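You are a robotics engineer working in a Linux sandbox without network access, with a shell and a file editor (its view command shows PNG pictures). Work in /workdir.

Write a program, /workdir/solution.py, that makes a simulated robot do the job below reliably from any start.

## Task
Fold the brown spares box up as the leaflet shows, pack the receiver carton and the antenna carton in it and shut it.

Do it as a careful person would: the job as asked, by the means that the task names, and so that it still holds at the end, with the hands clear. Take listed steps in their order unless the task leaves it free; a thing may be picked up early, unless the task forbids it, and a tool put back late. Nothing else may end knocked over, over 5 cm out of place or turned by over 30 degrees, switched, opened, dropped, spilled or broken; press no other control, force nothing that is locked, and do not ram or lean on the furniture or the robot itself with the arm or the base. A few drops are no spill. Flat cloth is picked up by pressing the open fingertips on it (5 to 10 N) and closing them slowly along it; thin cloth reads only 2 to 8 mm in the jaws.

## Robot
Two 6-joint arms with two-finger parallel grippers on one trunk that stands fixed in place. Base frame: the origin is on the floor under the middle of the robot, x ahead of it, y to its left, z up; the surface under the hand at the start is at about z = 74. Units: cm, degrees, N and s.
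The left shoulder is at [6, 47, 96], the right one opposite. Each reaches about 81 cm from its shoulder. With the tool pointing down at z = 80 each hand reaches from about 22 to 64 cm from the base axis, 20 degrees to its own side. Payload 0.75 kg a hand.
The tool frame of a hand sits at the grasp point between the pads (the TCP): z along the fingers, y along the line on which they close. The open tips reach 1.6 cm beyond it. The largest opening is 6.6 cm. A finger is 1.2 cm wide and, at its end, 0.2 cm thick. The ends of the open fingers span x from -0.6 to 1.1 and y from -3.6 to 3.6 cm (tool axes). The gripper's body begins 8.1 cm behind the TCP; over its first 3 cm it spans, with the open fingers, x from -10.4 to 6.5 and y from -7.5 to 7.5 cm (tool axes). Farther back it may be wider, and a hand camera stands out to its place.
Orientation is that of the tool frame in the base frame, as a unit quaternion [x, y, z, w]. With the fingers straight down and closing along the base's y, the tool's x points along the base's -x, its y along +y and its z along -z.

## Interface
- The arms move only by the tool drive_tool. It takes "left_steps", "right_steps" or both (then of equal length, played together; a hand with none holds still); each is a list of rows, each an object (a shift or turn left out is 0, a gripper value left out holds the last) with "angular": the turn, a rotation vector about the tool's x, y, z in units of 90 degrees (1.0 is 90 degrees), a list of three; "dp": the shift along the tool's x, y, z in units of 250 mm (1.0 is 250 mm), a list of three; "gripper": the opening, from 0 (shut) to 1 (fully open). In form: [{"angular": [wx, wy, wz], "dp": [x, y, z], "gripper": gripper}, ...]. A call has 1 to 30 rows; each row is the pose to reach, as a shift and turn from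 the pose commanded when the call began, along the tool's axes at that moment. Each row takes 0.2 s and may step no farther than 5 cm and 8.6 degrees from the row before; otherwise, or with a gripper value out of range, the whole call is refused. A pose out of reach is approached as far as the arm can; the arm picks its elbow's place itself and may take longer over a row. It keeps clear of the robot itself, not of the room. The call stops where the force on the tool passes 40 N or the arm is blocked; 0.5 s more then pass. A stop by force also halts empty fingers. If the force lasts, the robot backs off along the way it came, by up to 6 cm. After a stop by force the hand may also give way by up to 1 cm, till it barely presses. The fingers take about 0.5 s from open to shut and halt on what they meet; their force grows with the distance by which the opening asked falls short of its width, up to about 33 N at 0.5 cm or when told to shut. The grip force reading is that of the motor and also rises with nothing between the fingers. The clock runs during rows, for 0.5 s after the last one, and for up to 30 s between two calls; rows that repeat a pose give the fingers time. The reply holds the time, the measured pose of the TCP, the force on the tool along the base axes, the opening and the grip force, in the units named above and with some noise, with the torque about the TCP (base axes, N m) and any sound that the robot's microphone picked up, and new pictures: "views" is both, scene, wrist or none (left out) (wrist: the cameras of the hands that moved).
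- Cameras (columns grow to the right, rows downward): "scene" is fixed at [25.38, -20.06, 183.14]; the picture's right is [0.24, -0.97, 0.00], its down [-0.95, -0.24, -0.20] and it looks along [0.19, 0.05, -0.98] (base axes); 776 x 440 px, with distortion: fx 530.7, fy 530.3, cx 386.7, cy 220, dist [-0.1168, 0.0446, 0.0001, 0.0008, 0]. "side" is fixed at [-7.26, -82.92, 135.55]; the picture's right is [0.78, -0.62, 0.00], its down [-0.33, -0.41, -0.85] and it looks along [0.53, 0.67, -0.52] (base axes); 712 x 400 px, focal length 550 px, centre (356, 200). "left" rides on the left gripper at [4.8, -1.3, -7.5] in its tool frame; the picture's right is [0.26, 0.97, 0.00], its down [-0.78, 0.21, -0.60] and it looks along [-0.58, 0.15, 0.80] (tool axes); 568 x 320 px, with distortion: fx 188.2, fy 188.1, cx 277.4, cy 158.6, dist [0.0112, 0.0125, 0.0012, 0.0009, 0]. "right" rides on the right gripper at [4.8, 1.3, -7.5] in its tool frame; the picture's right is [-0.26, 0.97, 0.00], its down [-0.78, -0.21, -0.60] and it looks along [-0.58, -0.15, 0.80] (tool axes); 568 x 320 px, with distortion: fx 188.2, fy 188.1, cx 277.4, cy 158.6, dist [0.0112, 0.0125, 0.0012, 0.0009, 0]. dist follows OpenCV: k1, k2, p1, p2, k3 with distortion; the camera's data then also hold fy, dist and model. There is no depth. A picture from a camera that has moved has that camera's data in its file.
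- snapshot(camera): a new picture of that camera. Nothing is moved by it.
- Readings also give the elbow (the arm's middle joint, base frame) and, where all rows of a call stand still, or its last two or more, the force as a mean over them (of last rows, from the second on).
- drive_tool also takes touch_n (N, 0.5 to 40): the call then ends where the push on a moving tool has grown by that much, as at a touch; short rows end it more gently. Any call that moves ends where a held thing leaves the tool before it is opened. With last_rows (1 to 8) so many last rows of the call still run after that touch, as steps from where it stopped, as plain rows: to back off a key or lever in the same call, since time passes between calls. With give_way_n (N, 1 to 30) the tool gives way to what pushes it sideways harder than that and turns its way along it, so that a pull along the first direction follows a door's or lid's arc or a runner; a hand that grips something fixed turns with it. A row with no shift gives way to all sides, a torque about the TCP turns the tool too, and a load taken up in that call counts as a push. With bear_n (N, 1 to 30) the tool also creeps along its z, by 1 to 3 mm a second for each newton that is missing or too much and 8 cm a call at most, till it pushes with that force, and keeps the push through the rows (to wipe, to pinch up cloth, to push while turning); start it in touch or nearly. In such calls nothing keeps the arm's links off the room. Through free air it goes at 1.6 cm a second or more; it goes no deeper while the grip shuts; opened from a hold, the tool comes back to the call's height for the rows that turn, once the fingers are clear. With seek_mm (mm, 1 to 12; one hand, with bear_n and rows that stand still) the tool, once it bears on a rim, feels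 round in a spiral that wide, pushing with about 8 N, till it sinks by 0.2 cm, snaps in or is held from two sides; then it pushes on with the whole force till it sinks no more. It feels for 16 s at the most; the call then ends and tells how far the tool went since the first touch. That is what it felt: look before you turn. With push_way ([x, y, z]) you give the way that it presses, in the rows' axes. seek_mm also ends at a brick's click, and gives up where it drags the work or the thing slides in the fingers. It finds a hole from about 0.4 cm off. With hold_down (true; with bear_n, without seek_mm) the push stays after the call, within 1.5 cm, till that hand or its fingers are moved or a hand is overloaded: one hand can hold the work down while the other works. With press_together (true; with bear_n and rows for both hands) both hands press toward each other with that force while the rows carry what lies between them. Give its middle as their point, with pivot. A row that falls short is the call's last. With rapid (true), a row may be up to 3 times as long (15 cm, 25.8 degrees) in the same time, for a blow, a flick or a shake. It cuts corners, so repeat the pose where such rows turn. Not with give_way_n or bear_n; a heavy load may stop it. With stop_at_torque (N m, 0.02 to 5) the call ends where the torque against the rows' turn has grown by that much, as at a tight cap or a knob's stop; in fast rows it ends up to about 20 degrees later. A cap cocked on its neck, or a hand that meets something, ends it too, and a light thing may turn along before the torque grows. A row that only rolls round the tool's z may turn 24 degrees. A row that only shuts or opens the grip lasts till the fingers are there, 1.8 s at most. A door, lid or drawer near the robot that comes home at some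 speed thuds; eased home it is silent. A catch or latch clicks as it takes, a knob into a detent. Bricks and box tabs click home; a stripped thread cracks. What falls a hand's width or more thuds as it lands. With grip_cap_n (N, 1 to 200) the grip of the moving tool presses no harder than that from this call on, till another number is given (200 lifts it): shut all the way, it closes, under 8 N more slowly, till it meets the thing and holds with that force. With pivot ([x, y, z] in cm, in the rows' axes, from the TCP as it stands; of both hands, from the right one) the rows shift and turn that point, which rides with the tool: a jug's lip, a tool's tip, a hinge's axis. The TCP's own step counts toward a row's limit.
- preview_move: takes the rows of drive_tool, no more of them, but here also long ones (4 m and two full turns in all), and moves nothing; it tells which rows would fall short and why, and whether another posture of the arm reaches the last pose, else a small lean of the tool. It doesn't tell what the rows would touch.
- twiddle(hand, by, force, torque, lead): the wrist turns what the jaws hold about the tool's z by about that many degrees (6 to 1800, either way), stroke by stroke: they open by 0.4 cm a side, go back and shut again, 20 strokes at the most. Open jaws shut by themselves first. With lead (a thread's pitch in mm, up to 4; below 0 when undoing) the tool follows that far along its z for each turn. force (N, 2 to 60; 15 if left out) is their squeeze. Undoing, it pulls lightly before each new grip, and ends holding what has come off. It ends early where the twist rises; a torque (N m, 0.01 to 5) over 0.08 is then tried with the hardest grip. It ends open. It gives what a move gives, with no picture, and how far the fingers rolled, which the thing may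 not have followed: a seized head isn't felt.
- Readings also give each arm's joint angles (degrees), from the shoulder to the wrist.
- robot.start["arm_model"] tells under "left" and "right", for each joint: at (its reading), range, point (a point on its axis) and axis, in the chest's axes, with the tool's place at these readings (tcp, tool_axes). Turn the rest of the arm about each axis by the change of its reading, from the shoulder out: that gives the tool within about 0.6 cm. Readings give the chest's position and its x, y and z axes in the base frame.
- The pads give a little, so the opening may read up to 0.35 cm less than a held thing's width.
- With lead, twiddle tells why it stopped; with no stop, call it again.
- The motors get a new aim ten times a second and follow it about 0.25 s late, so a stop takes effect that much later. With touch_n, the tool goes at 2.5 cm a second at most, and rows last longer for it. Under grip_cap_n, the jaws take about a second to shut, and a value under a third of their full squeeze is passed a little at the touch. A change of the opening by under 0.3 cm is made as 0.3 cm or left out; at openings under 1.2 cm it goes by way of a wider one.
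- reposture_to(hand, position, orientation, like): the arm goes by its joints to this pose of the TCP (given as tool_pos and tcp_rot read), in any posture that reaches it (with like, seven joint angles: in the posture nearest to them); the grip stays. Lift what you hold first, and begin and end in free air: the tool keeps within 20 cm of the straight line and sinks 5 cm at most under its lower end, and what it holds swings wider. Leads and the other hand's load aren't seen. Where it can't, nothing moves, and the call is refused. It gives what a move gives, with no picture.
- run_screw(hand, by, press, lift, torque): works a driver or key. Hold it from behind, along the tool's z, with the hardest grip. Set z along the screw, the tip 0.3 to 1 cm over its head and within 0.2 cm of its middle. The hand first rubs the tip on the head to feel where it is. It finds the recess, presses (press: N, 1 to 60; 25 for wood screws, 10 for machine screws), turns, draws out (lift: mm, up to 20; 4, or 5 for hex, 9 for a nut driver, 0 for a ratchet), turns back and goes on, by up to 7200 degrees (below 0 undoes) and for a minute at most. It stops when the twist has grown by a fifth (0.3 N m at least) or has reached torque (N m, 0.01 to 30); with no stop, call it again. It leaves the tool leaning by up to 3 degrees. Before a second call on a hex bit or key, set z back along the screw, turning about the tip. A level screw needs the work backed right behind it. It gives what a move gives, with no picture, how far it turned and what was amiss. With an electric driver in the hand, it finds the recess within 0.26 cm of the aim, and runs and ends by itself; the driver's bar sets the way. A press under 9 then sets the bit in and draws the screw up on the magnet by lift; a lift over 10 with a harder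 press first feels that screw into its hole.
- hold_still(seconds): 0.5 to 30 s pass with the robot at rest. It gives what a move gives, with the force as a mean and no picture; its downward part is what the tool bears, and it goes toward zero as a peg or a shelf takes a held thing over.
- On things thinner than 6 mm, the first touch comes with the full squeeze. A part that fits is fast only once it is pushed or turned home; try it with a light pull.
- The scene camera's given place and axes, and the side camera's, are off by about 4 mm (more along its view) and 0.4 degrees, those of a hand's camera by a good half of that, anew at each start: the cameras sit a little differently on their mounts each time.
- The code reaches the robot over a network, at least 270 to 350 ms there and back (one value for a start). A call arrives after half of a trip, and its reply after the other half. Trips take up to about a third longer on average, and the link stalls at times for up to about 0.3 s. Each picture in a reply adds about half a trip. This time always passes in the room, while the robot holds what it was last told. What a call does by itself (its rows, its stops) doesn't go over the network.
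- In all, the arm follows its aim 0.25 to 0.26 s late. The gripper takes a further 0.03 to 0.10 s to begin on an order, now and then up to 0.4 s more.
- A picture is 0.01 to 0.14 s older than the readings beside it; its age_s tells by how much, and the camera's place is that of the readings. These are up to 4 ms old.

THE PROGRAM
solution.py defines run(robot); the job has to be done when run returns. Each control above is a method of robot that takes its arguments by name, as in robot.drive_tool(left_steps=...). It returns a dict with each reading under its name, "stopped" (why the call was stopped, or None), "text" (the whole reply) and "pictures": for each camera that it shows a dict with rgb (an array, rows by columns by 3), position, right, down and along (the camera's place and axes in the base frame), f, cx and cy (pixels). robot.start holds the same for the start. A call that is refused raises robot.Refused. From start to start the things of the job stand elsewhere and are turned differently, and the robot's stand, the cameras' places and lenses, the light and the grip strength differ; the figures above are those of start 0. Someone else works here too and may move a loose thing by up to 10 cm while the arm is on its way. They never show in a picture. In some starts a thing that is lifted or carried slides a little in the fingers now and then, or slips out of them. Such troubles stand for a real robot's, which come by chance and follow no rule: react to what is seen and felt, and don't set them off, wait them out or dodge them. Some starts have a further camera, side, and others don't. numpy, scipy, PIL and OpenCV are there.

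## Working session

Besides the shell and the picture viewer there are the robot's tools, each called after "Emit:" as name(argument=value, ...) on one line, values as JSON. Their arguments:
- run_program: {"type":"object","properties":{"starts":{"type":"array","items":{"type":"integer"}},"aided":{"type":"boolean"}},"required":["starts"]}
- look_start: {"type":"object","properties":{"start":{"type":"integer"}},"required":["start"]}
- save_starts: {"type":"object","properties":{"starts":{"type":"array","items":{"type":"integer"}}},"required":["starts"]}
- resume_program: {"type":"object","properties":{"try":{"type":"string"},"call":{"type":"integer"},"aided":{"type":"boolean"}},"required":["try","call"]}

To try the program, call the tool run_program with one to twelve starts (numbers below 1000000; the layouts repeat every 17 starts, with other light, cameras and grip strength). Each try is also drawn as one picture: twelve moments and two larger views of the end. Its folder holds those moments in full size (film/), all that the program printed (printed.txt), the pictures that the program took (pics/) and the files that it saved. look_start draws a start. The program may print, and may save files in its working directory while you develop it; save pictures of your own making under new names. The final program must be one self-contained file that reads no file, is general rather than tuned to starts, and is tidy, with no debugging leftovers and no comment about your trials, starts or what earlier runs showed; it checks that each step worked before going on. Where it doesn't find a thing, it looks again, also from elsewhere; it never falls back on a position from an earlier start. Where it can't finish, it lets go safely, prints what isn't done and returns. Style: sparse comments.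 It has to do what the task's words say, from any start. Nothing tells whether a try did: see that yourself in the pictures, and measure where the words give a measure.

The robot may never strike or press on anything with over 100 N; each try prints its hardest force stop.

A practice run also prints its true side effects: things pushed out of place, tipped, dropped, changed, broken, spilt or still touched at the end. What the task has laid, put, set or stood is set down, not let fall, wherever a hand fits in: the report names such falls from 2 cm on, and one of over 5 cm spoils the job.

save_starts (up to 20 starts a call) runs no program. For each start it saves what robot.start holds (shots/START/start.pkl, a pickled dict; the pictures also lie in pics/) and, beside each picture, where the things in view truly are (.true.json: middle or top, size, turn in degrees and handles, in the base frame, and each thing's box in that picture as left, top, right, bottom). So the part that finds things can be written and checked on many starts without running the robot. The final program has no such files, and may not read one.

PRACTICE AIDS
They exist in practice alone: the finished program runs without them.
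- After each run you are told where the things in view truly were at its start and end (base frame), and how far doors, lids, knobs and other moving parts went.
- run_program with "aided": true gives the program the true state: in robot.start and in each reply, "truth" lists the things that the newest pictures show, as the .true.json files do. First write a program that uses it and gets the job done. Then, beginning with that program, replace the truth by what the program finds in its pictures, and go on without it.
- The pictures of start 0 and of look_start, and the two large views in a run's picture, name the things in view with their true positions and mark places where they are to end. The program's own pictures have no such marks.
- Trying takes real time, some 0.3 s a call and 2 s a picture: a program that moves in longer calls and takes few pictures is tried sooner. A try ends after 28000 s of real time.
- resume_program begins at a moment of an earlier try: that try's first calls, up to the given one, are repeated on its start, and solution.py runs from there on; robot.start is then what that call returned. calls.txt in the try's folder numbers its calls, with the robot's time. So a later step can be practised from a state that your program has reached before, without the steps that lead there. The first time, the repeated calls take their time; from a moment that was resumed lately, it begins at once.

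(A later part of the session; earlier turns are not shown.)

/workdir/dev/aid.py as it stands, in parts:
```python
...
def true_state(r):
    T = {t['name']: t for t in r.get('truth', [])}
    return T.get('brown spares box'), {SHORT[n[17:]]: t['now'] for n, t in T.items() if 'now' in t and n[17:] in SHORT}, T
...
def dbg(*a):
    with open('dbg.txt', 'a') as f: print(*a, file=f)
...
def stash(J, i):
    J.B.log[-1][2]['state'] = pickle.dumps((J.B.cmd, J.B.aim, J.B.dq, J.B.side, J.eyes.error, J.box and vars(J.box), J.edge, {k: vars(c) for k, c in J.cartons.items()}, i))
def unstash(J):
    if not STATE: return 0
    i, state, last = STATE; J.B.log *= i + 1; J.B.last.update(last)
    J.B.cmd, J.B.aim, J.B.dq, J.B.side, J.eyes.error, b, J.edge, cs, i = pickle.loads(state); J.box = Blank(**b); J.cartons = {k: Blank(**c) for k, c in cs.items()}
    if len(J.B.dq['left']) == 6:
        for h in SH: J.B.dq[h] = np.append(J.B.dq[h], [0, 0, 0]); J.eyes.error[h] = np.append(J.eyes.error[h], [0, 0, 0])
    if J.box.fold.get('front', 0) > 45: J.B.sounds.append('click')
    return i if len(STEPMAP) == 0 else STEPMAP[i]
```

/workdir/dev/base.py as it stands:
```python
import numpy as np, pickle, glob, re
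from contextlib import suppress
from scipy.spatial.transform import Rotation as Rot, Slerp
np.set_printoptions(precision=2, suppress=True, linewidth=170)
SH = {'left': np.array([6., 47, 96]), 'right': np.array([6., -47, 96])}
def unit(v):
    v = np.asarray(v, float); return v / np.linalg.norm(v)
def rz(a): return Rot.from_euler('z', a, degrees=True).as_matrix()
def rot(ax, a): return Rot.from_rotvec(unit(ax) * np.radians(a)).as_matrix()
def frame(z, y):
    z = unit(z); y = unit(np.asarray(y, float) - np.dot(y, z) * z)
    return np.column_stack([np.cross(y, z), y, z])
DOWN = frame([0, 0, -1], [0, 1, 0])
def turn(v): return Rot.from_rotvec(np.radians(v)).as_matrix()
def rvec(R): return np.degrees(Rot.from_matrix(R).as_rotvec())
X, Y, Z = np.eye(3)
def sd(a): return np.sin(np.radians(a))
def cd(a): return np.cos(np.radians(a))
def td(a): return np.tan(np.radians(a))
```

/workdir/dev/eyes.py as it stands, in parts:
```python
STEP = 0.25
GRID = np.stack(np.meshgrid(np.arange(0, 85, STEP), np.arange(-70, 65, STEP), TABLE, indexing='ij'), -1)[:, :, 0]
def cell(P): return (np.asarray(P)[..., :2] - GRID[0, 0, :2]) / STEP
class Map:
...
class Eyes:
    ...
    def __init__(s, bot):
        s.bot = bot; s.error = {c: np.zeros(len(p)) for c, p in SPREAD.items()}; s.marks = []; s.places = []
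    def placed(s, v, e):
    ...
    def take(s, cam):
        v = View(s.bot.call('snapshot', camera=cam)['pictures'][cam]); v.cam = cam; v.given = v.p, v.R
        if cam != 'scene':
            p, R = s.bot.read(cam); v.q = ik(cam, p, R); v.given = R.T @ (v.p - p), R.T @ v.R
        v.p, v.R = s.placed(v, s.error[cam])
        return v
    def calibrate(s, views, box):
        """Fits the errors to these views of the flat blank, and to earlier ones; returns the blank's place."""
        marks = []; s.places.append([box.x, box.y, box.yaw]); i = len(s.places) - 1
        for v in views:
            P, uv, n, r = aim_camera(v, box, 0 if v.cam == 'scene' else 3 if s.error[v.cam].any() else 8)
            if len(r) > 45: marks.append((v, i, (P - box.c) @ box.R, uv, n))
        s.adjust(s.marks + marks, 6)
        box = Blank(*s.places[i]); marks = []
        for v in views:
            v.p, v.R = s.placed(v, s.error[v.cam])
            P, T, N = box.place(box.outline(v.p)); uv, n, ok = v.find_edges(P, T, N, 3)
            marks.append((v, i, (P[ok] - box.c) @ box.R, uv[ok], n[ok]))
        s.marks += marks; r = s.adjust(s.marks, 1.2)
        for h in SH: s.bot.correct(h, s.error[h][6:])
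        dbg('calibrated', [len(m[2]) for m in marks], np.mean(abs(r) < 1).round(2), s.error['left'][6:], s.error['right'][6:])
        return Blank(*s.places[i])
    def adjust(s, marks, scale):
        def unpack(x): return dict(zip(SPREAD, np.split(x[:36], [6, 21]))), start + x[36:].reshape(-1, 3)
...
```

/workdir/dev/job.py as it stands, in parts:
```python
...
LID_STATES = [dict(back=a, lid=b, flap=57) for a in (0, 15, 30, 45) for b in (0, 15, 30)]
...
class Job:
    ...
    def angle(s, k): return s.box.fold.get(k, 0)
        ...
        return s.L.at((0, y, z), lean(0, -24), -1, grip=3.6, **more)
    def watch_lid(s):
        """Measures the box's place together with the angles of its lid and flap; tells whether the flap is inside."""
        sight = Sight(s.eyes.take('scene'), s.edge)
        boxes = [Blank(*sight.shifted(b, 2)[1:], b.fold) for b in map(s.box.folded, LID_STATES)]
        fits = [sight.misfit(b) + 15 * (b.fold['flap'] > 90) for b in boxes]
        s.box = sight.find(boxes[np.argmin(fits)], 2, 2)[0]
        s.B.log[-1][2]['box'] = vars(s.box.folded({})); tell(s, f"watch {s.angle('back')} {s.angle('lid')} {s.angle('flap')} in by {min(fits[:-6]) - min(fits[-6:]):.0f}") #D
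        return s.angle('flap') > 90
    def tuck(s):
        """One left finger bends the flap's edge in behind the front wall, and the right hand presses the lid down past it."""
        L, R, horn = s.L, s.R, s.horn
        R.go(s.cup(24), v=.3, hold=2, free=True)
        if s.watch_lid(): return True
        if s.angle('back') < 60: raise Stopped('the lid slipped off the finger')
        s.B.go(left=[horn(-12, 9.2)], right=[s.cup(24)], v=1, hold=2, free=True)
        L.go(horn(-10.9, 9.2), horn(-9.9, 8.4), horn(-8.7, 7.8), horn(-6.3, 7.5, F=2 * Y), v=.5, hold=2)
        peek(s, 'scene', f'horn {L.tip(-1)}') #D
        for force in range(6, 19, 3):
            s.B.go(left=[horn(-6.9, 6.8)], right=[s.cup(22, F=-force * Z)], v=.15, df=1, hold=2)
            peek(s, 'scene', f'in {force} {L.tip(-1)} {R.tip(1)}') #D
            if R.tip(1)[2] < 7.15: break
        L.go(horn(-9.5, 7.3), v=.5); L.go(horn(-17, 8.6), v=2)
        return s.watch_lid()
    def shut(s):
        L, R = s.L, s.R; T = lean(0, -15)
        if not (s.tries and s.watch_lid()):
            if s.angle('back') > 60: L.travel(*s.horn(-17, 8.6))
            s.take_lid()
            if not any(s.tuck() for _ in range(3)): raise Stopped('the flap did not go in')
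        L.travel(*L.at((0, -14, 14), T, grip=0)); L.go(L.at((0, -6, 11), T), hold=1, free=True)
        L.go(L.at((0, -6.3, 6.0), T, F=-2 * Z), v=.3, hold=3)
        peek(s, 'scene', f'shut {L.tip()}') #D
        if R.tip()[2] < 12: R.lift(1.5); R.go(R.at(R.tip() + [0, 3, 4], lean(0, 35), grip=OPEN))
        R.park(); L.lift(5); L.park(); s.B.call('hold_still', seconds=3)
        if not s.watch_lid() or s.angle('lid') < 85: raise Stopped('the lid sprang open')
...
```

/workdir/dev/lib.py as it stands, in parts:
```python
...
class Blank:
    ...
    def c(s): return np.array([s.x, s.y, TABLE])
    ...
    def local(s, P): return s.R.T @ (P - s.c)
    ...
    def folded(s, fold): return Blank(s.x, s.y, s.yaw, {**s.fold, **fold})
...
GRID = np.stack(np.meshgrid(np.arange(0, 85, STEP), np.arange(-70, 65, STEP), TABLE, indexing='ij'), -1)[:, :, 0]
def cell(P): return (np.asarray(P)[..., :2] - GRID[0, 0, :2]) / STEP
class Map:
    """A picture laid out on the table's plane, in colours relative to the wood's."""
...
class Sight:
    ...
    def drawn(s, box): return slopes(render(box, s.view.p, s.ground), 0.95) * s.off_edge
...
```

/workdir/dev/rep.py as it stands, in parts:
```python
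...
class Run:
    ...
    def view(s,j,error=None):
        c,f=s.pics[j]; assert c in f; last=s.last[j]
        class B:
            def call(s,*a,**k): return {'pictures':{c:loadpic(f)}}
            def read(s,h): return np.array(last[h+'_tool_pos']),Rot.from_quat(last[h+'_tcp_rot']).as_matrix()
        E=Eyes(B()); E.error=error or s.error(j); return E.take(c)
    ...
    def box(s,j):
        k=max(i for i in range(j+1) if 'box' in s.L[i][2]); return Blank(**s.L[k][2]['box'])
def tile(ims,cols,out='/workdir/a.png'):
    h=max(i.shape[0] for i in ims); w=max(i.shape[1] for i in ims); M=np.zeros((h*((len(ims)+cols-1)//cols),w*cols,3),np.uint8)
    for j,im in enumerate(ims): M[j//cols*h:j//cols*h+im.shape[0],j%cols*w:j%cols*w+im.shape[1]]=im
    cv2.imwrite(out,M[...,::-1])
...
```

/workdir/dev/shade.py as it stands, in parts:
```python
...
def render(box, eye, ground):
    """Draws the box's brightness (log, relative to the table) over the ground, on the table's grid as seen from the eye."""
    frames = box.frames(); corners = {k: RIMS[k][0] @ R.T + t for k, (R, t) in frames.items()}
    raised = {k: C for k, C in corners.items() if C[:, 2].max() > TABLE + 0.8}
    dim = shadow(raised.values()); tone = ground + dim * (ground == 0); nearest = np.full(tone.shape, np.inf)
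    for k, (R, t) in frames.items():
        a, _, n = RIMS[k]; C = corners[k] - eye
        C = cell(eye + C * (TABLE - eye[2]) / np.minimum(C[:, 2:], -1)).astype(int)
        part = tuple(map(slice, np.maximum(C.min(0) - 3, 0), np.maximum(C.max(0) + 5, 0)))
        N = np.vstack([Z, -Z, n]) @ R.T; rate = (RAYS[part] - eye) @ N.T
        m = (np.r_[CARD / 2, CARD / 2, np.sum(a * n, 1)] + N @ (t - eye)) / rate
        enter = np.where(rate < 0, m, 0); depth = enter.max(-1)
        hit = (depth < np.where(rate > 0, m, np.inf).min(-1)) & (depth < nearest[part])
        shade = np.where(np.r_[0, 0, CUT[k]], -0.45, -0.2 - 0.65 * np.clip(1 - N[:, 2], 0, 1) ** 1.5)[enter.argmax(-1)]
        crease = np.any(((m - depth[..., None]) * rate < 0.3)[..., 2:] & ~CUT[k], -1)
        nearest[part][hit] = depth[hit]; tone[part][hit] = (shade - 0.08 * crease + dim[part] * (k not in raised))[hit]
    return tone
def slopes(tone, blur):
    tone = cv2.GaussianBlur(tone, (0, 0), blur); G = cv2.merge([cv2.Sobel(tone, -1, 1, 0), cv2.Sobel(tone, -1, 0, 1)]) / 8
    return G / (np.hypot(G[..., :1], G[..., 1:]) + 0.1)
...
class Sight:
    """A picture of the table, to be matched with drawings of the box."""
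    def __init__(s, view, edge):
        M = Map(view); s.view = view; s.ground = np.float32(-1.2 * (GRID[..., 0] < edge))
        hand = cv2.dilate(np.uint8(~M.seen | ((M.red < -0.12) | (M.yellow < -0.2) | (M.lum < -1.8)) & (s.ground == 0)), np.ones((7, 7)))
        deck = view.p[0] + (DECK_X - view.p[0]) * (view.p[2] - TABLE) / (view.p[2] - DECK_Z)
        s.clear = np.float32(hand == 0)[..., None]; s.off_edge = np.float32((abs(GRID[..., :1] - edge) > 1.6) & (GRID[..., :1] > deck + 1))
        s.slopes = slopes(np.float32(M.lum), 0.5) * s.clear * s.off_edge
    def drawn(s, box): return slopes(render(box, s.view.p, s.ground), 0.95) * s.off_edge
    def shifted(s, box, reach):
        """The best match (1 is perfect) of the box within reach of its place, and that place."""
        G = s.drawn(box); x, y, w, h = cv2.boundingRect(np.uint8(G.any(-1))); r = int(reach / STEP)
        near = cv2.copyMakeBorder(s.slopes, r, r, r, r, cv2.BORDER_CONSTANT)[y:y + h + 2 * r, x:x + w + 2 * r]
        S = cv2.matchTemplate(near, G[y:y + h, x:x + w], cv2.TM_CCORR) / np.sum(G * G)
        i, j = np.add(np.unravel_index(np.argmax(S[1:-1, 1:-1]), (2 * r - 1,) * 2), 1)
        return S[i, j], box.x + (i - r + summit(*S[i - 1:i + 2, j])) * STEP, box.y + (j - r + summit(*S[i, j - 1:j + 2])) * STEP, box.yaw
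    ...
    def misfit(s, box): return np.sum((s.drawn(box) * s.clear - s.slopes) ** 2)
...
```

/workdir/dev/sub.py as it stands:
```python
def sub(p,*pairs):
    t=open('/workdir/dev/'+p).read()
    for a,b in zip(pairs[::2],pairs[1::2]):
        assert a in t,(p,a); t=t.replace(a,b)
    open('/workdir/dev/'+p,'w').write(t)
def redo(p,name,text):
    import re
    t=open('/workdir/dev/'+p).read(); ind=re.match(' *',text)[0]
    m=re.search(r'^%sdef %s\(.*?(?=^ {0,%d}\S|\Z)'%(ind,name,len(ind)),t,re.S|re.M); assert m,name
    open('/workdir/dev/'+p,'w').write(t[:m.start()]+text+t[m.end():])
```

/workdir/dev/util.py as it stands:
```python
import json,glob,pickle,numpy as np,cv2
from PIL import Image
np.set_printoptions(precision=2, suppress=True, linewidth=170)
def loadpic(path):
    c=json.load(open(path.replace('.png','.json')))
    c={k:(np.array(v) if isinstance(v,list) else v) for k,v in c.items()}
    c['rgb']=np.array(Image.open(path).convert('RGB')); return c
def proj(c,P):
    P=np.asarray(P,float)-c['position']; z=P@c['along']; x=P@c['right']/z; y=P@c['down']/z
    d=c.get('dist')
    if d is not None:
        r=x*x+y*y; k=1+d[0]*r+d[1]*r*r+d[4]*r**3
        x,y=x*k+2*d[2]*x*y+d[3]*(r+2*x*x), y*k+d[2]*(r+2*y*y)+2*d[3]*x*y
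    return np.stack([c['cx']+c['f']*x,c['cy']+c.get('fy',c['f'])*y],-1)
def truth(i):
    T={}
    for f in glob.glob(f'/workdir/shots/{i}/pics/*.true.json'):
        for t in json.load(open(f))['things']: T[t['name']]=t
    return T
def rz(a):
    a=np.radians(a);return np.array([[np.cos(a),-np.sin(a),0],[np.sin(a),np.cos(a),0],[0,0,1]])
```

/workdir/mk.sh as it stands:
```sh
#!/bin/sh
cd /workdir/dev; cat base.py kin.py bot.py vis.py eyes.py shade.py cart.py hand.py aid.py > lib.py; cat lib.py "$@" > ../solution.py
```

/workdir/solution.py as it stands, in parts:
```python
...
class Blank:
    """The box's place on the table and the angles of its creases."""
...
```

View /workdir/a.png

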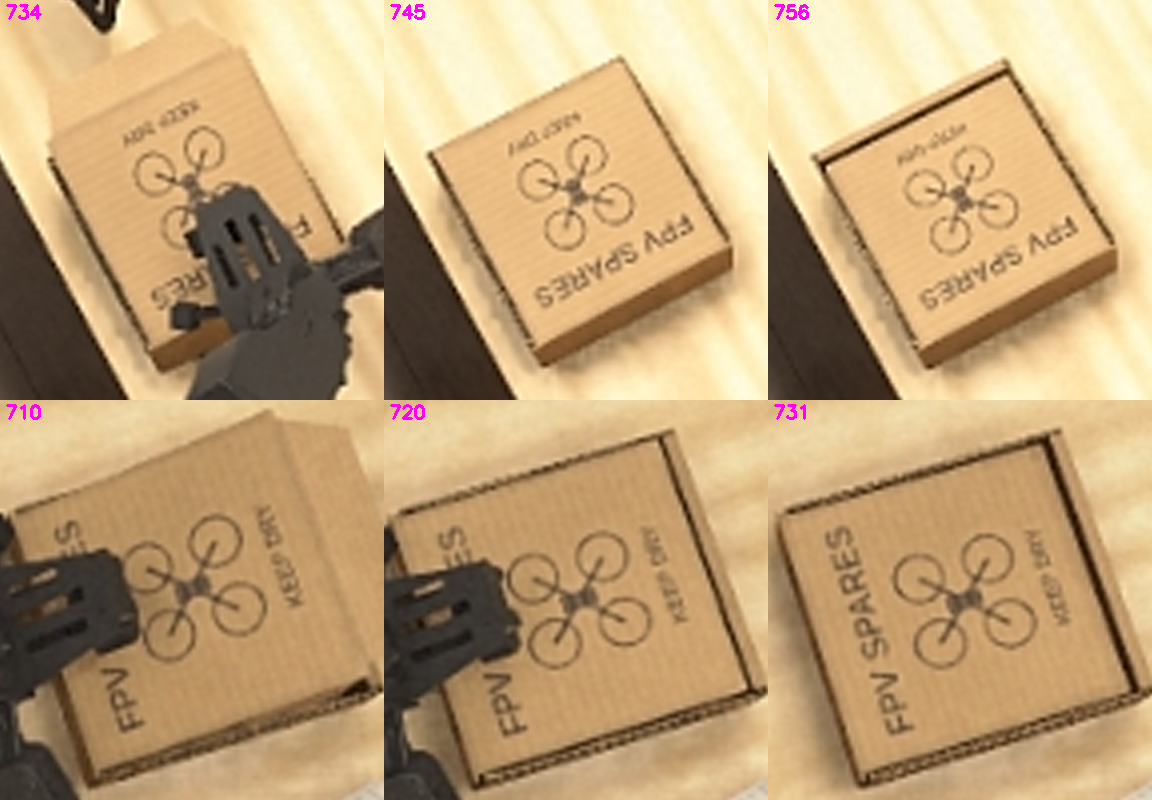

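```bash
cd /workdir && cat > /tmp/q.py <<'EOF'
import sys; sys.path.insert(0,'/workdir/dev')
from rep import *
seen=set()
for d in sorted(glob.glob('/workdir/runs/06[1-6]*')+glob.glob('/workdir/runs/07[03]*')):
    n=d.split('_')[-1]
    if n in seen or not os.path.exists(d+'/log.pkl') or '065' in d: continue
    seen.add(n); r=Run(os.path.basename(d)); js=[j for j,e in enumerate(r.L) if 'box' in e[2] and j in r.pics and r.pics[j][0]=='scene']
    j=[k for k in js if not r.box(k).fold][-1]; v=r.view(j); b=r.box(j); M=Map(v); Q=(GRID-b.c)@b.R
    card=(abs(Q[...,0])<7)&(abs(Q[...,1])<8); tab=(abs(Q[...,0])<7)&(Q[...,1]<-23)&(Q[...,1]>-33)
    g=lambda a:cv2.GaussianBlur(np.float32(a),(0,0),0.5)
    print(n,'card',np.round([np.median(a[card])-np.median(a[tab]) for a in (M.lum,M.red,M.yellow)],3),'table sd',np.round([g(a)[tab].std() for a in (M.lum,M.red,M.lum-M.red,M.lum-2*M.red)],3), 'abs',round(np.median(M.lum[card]),2))
EOF
python3 /tmp/q.py
```

```text
start46 card [-0.2   0.1   0.05] table sd [0.02 0.03 0.05 0.07] abs -0.2
start18 card [-0.23  0.08  0.04] table sd [0.02 0.02 0.04 0.06] abs -0.21
start23 card [-0.2   0.11  0.04] table sd [0.02 0.03 0.05 0.09] abs -0.19
start26 card [-0.21  0.07  0.03] table sd [0.03 0.02 0.05 0.07] abs -0.19
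start22 card [-0.23  0.06  0.03] table sd [0.03 0.02 0.04 0.06] abs -0.2
start27 card [-0.23  0.06  0.03] table sd [0.03 0.02 0.05 0.07] abs -0.22
start38 card [-0.2   0.09  0.05] table sd [0.02 0.02 0.05 0.07] abs -0.18
start19 card [-0.24  0.04  0.02] table sd [0.03 0.02 0.05 0.07] abs -0.22
start20 card [-0.23  0.03  0.01] table sd [0.03 0.01 0.04 0.06] abs -0.2
start24 card [-0.19  0.12  0.03] table sd [0.02 0.03 0.05 0.08] abs -0.19
start25 card [-0.22  0.06  0.02] table sd [0.03 0.02 0.04 0.06] abs -0.2
start28 card [-0.25  0.04  0.01] table sd [0.03 0.01 0.05 0.06] abs -0.23
start30 card [-0.12  0.14  0.14] table sd [0.01 0.01 0.02 0.04] abs -0.11
start31 card [-0.16  0.13  0.08] table sd [0.01 0.03 0.04 0.06] abs -0.15
start17 card [-0.24  0.03  0.02] table sd [0.03 0.02 0.05 0.06] abs -0.21
start32 card [-0.15  0.18  0.05] table sd [0.02 0.03 0.05 0.08] abs -0.13
start33 card [-0.21  0.09  0.05] table sd [0.02 0.03 0.05 0.08] abs -0.2
```

```bash
cd /workdir && cat > /tmp/p.py <<'EOF'
import sys; sys.path.insert(0,'/workdir/dev')
from sub import *
sub('eyes.py', "s.marks = []; s.places = []", "s.marks = []; s.places = []; s.gain = 1",
"v.cam = cam; v.given = v.p, v.R", "v.cam = cam; v.given = v.p, v.R\n        v.gain = s.gain if cam == 'scene' else 1",
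"""        return Blank(*s.places[i])
    def adjust""", """        s.gain = CARD_TONE / np.clip(np.median(Map(views[0]).lum[np.linalg.norm(GRID - box.c, axis=-1) < 8]), CARD_TONE, CARD_TONE / 2)
        dbg('  gain', s.gain) #D
        return Blank(*s.places[i])
    def adjust""", "STEP = 0.25\n", "STEP = 0.25\nCARD_TONE = -0.2\n")
sub('shade.py', "-0.45, -0.2 - 0.65", "-0.45, CARD_TONE - 0.65", "slopes(np.float32(M.lum), 0.5)", "slopes(np.float32(M.lum * view.gain), 0.5)")
sub('aid.py', "J.edge, {k: vars(c) for k, c in J.cartons.items()}, i))", "J.edge, {k: vars(c) for k, c in J.cartons.items()}, i, J.eyes.gain))",
"J.edge, cs, i = pickle.loads(state);", "J.edge, cs, i, *g = pickle.loads(state); J.eyes.gain = (g + [1])[0];")
EOF
python3 /tmp/p.py && ./mk.sh job.py && cat > dev/t_lid2.py <<'EOF'
import sys,re; sys.path.insert(0,'/workdir/dev'); sys.path.insert(0,'/workdir')
from rep import *
from solution import LID_STATES
for d in sorted(glob.glob('/workdir/runs/066*')+glob.glob('/workdir/runs/07[03]*')+glob.glob('/workdir/runs/064_start27')):
    T=open(d+'/dbg.txt').read().split('\n'); js=[int(re.match(r'\[(\d+)',a)[1]) for a in T if re.match(r'\[\d+\] watch',a)]
    if '064' in d: js=[700,710,719,739,749,762,775,785,803,817]
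    if not js: continue
    r=Run(os.path.basename(d)); edge=list(r.states.values())[-1][6]
    f=[j for j,e in enumerate(r.L) if 'box' in e[2] and j in r.pics and r.pics[j][0]=='scene' and not r.box(j).fold][-1]
    g=-0.2/np.clip(np.median(Map(r.view(f)).lum[np.linalg.norm(GRID-r.box(f).c,axis=-1)<8]),-0.2,-0.1); out=[]
    for j in js:
        v=r.view(j); b=r.box(j-1); o=[]
        for v.gain in sorted({1,round(g,1)}):
            S=Sight(v,edge); boxes=[Blank(*S.shifted(x,2)[1:],x.fold) for x in map(b.folded,LID_STATES)]
            fits=[S.misfit(x)+15*(x.fold['flap']>90) for x in boxes]; x=boxes[np.argmin(fits)]
            o.append(f"{x.fold['lid']}/{x.fold['flap']}:{min(fits[:-6])-min(fits[-6:]):.0f}")
        t=true_state(r.L[j][2])[1]; out.append(f"[{t.get('lid',-1):.0f}/{t.get('flap',-1):.0f}] "+'>'.join(o))
    print(os.path.basename(d),round(g,2),' | '.join(out),flush=True)
EOF
timeout 560 python3 dev/t_lid2.py
```

```text
064_start27 1.0 [62/53] 66/62:-76 | [78/64] 78/62:-26 | [58/14] 58/0:-123 | [68/14] 62/18:-83 | [76/62] 82/62:-39 | [75/62] 82/62:-48 | [74/64] 74/62:-34 | [60/64] 58/62:-83 | [86/42] 82/50:-38 | [-1/54] 54/35:-136
066_start19 1.0 [63/46] 66/50:-7 | [82/94] 82/92:36 | [93/87] 94/92:114
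066_start20 1.01 [64/53] 62/62:-56 | [93/-1] 94/92:125 | [-1/86] 94/92:172
066_start24 1.06 [63/46] 66/50:-43>66/50:-50 | [85/92] 86/92:41>86/92:43 | [94/86] 94/92:161>94/92:174
066_start38 1.12 [65/47] 66/50:-55>66/50:-59 | [89/106] 90/0:-33>90/0:-37 | [89/106] 90/0:-34>90/0:-35 | [88/106] 86/0:-24>86/0:-23 | [88/106] 78/0:-59>78/0:-61 | [85/92] 78/92:36>78/92:40 | [94/86] 94/92:107>94/92:117
070_start28 1.0 [64/56] 74/50:-24 | [81/93] 82/92:37 | [92/87] 94/92:109
070_start31 1.37 [64/51] 66/50:-202>66/50:-227 | [94/-1] 94/92:36>94/92:66 | [-1/86] 94/92:58>94/92:88
073_start17 1.0 [60/53] 62/50:-50 | [89/90] 86/92:29 | [93/87] 94/92:77
073_start30 1.91 [63/46] 74/92:3>74/92:3 | [86/92] 82/92:23>86/92:35 | [86/92] 86/92:25>86/92:41 | [93/86] 94/92:92>94/92:174
073_start32 1.56 [61/51] 62/50:-111>62/50:-147 | [88/90] 86/92:21>86/92:32 | [-1/86] 94/92:114>94/92:157
073_start33 1.01 [63/53] 66/50:-40 | [91/89] 94/92:59 | [94/86] 94/92:152
```

```bash
cd /workdir && cat > /tmp/q.py <<'EOF'
import sys; sys.path.insert(0,'/workdir/dev')
from rep import *
ims=[]
for run,j,g,folds in (('073_start30',734,1.9,[dict(back=89,lid=62,flap=50),dict(back=89,lid=74,flap=92)]),('066_start19',None,1,[dict(back=89,lid=62,flap=50),dict(back=89,lid=74,flap=92)])):
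    r=Run(run); edge=list(r.states.values())[-1][6]
    j=j or [int(re.match(r'\[(\d+)',a)[1]) for a in open(r.dir+'/dbg.txt') if re.match(r'\[\d+\] watch',a)][0]
    v=r.view(j); v.gain=g; b=r.box(j-1); S=Sight(v,edge); c=np.int32(cell(b.c)); sl=np.s_[c[0]-60:c[0]+60,c[1]-60:c[1]+90]
    show=lambda G: cv2.resize(np.uint8(np.clip(np.dstack([G[sl][...,0],G[sl][...,1],0*G[sl][...,0]])*200+128,0,255)),None,fx=2,fy=2,interpolation=0)
    ims.append(cv2.resize(np.uint8(np.dstack([np.clip(Map(v).lum[sl]*g*250+200,0,255)]*3)),None,fx=2,fy=2,interpolation=0)); ims.append(show(S.slopes))
    for f in folds:
        x=b.folded(f); x=Blank(*S.shifted(x,2)[1:],x.fold); print(f,S.misfit(x),b.local(x.c)); ims.append(show(S.drawn(x)*S.clear))
tile(ims,4)
EOF
python3 /tmp/q.py
```

```text
{'back': 89, 'lid': 62, 'flap': 50} 9910.168 [ 0.08 -0.53  0.  ]
{'back': 89, 'lid': 74, 'flap': 92} 9867.567 [ 0.03 -0.9   0.  ]
{'back': 89, 'lid': 62, 'flap': 50} 3928.4443 [-0.03 -0.38  0.  ]
{'back': 89, 'lid': 74, 'flap': 92} 3919.7925 [-0.19 -0.32  0.  ]
```

View /workdir/a.png

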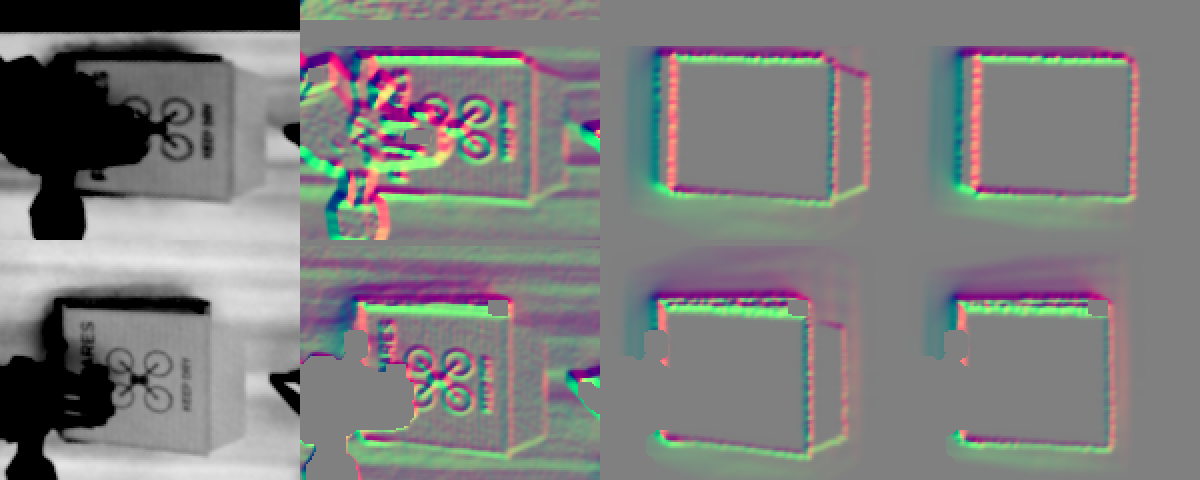

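```bash
cd /workdir && cat > /tmp/p.py <<'EOF'
import sys; sys.path.insert(0,'/workdir/dev')
from sub import *
sub('job.py', "    def watch_lid(s):", "    def watch_lid(s, doubt=24):",
"sight.misfit(b) + 15 * (b.fold['flap'] > 90)", "sight.misfit(b) + doubt * (b.fold['flap'] > 90)",
"    def tuck(s):", "    def tuck(s, again):",
"""        if s.watch_lid(): return True
        if s.angle('back') < 60""", """        if s.watch_lid(24 if again else 200): return True
        if s.angle('back') < 60""",
"if not any(s.tuck() for _ in range(3))", "if not any(map(s.tuck, range(3)))")
EOF
python3 /tmp/p.py && ./mk.sh job.py && python3 -c "import solution" && cp dev/job.py dev/job_074.py
```

```text
(no output)
```

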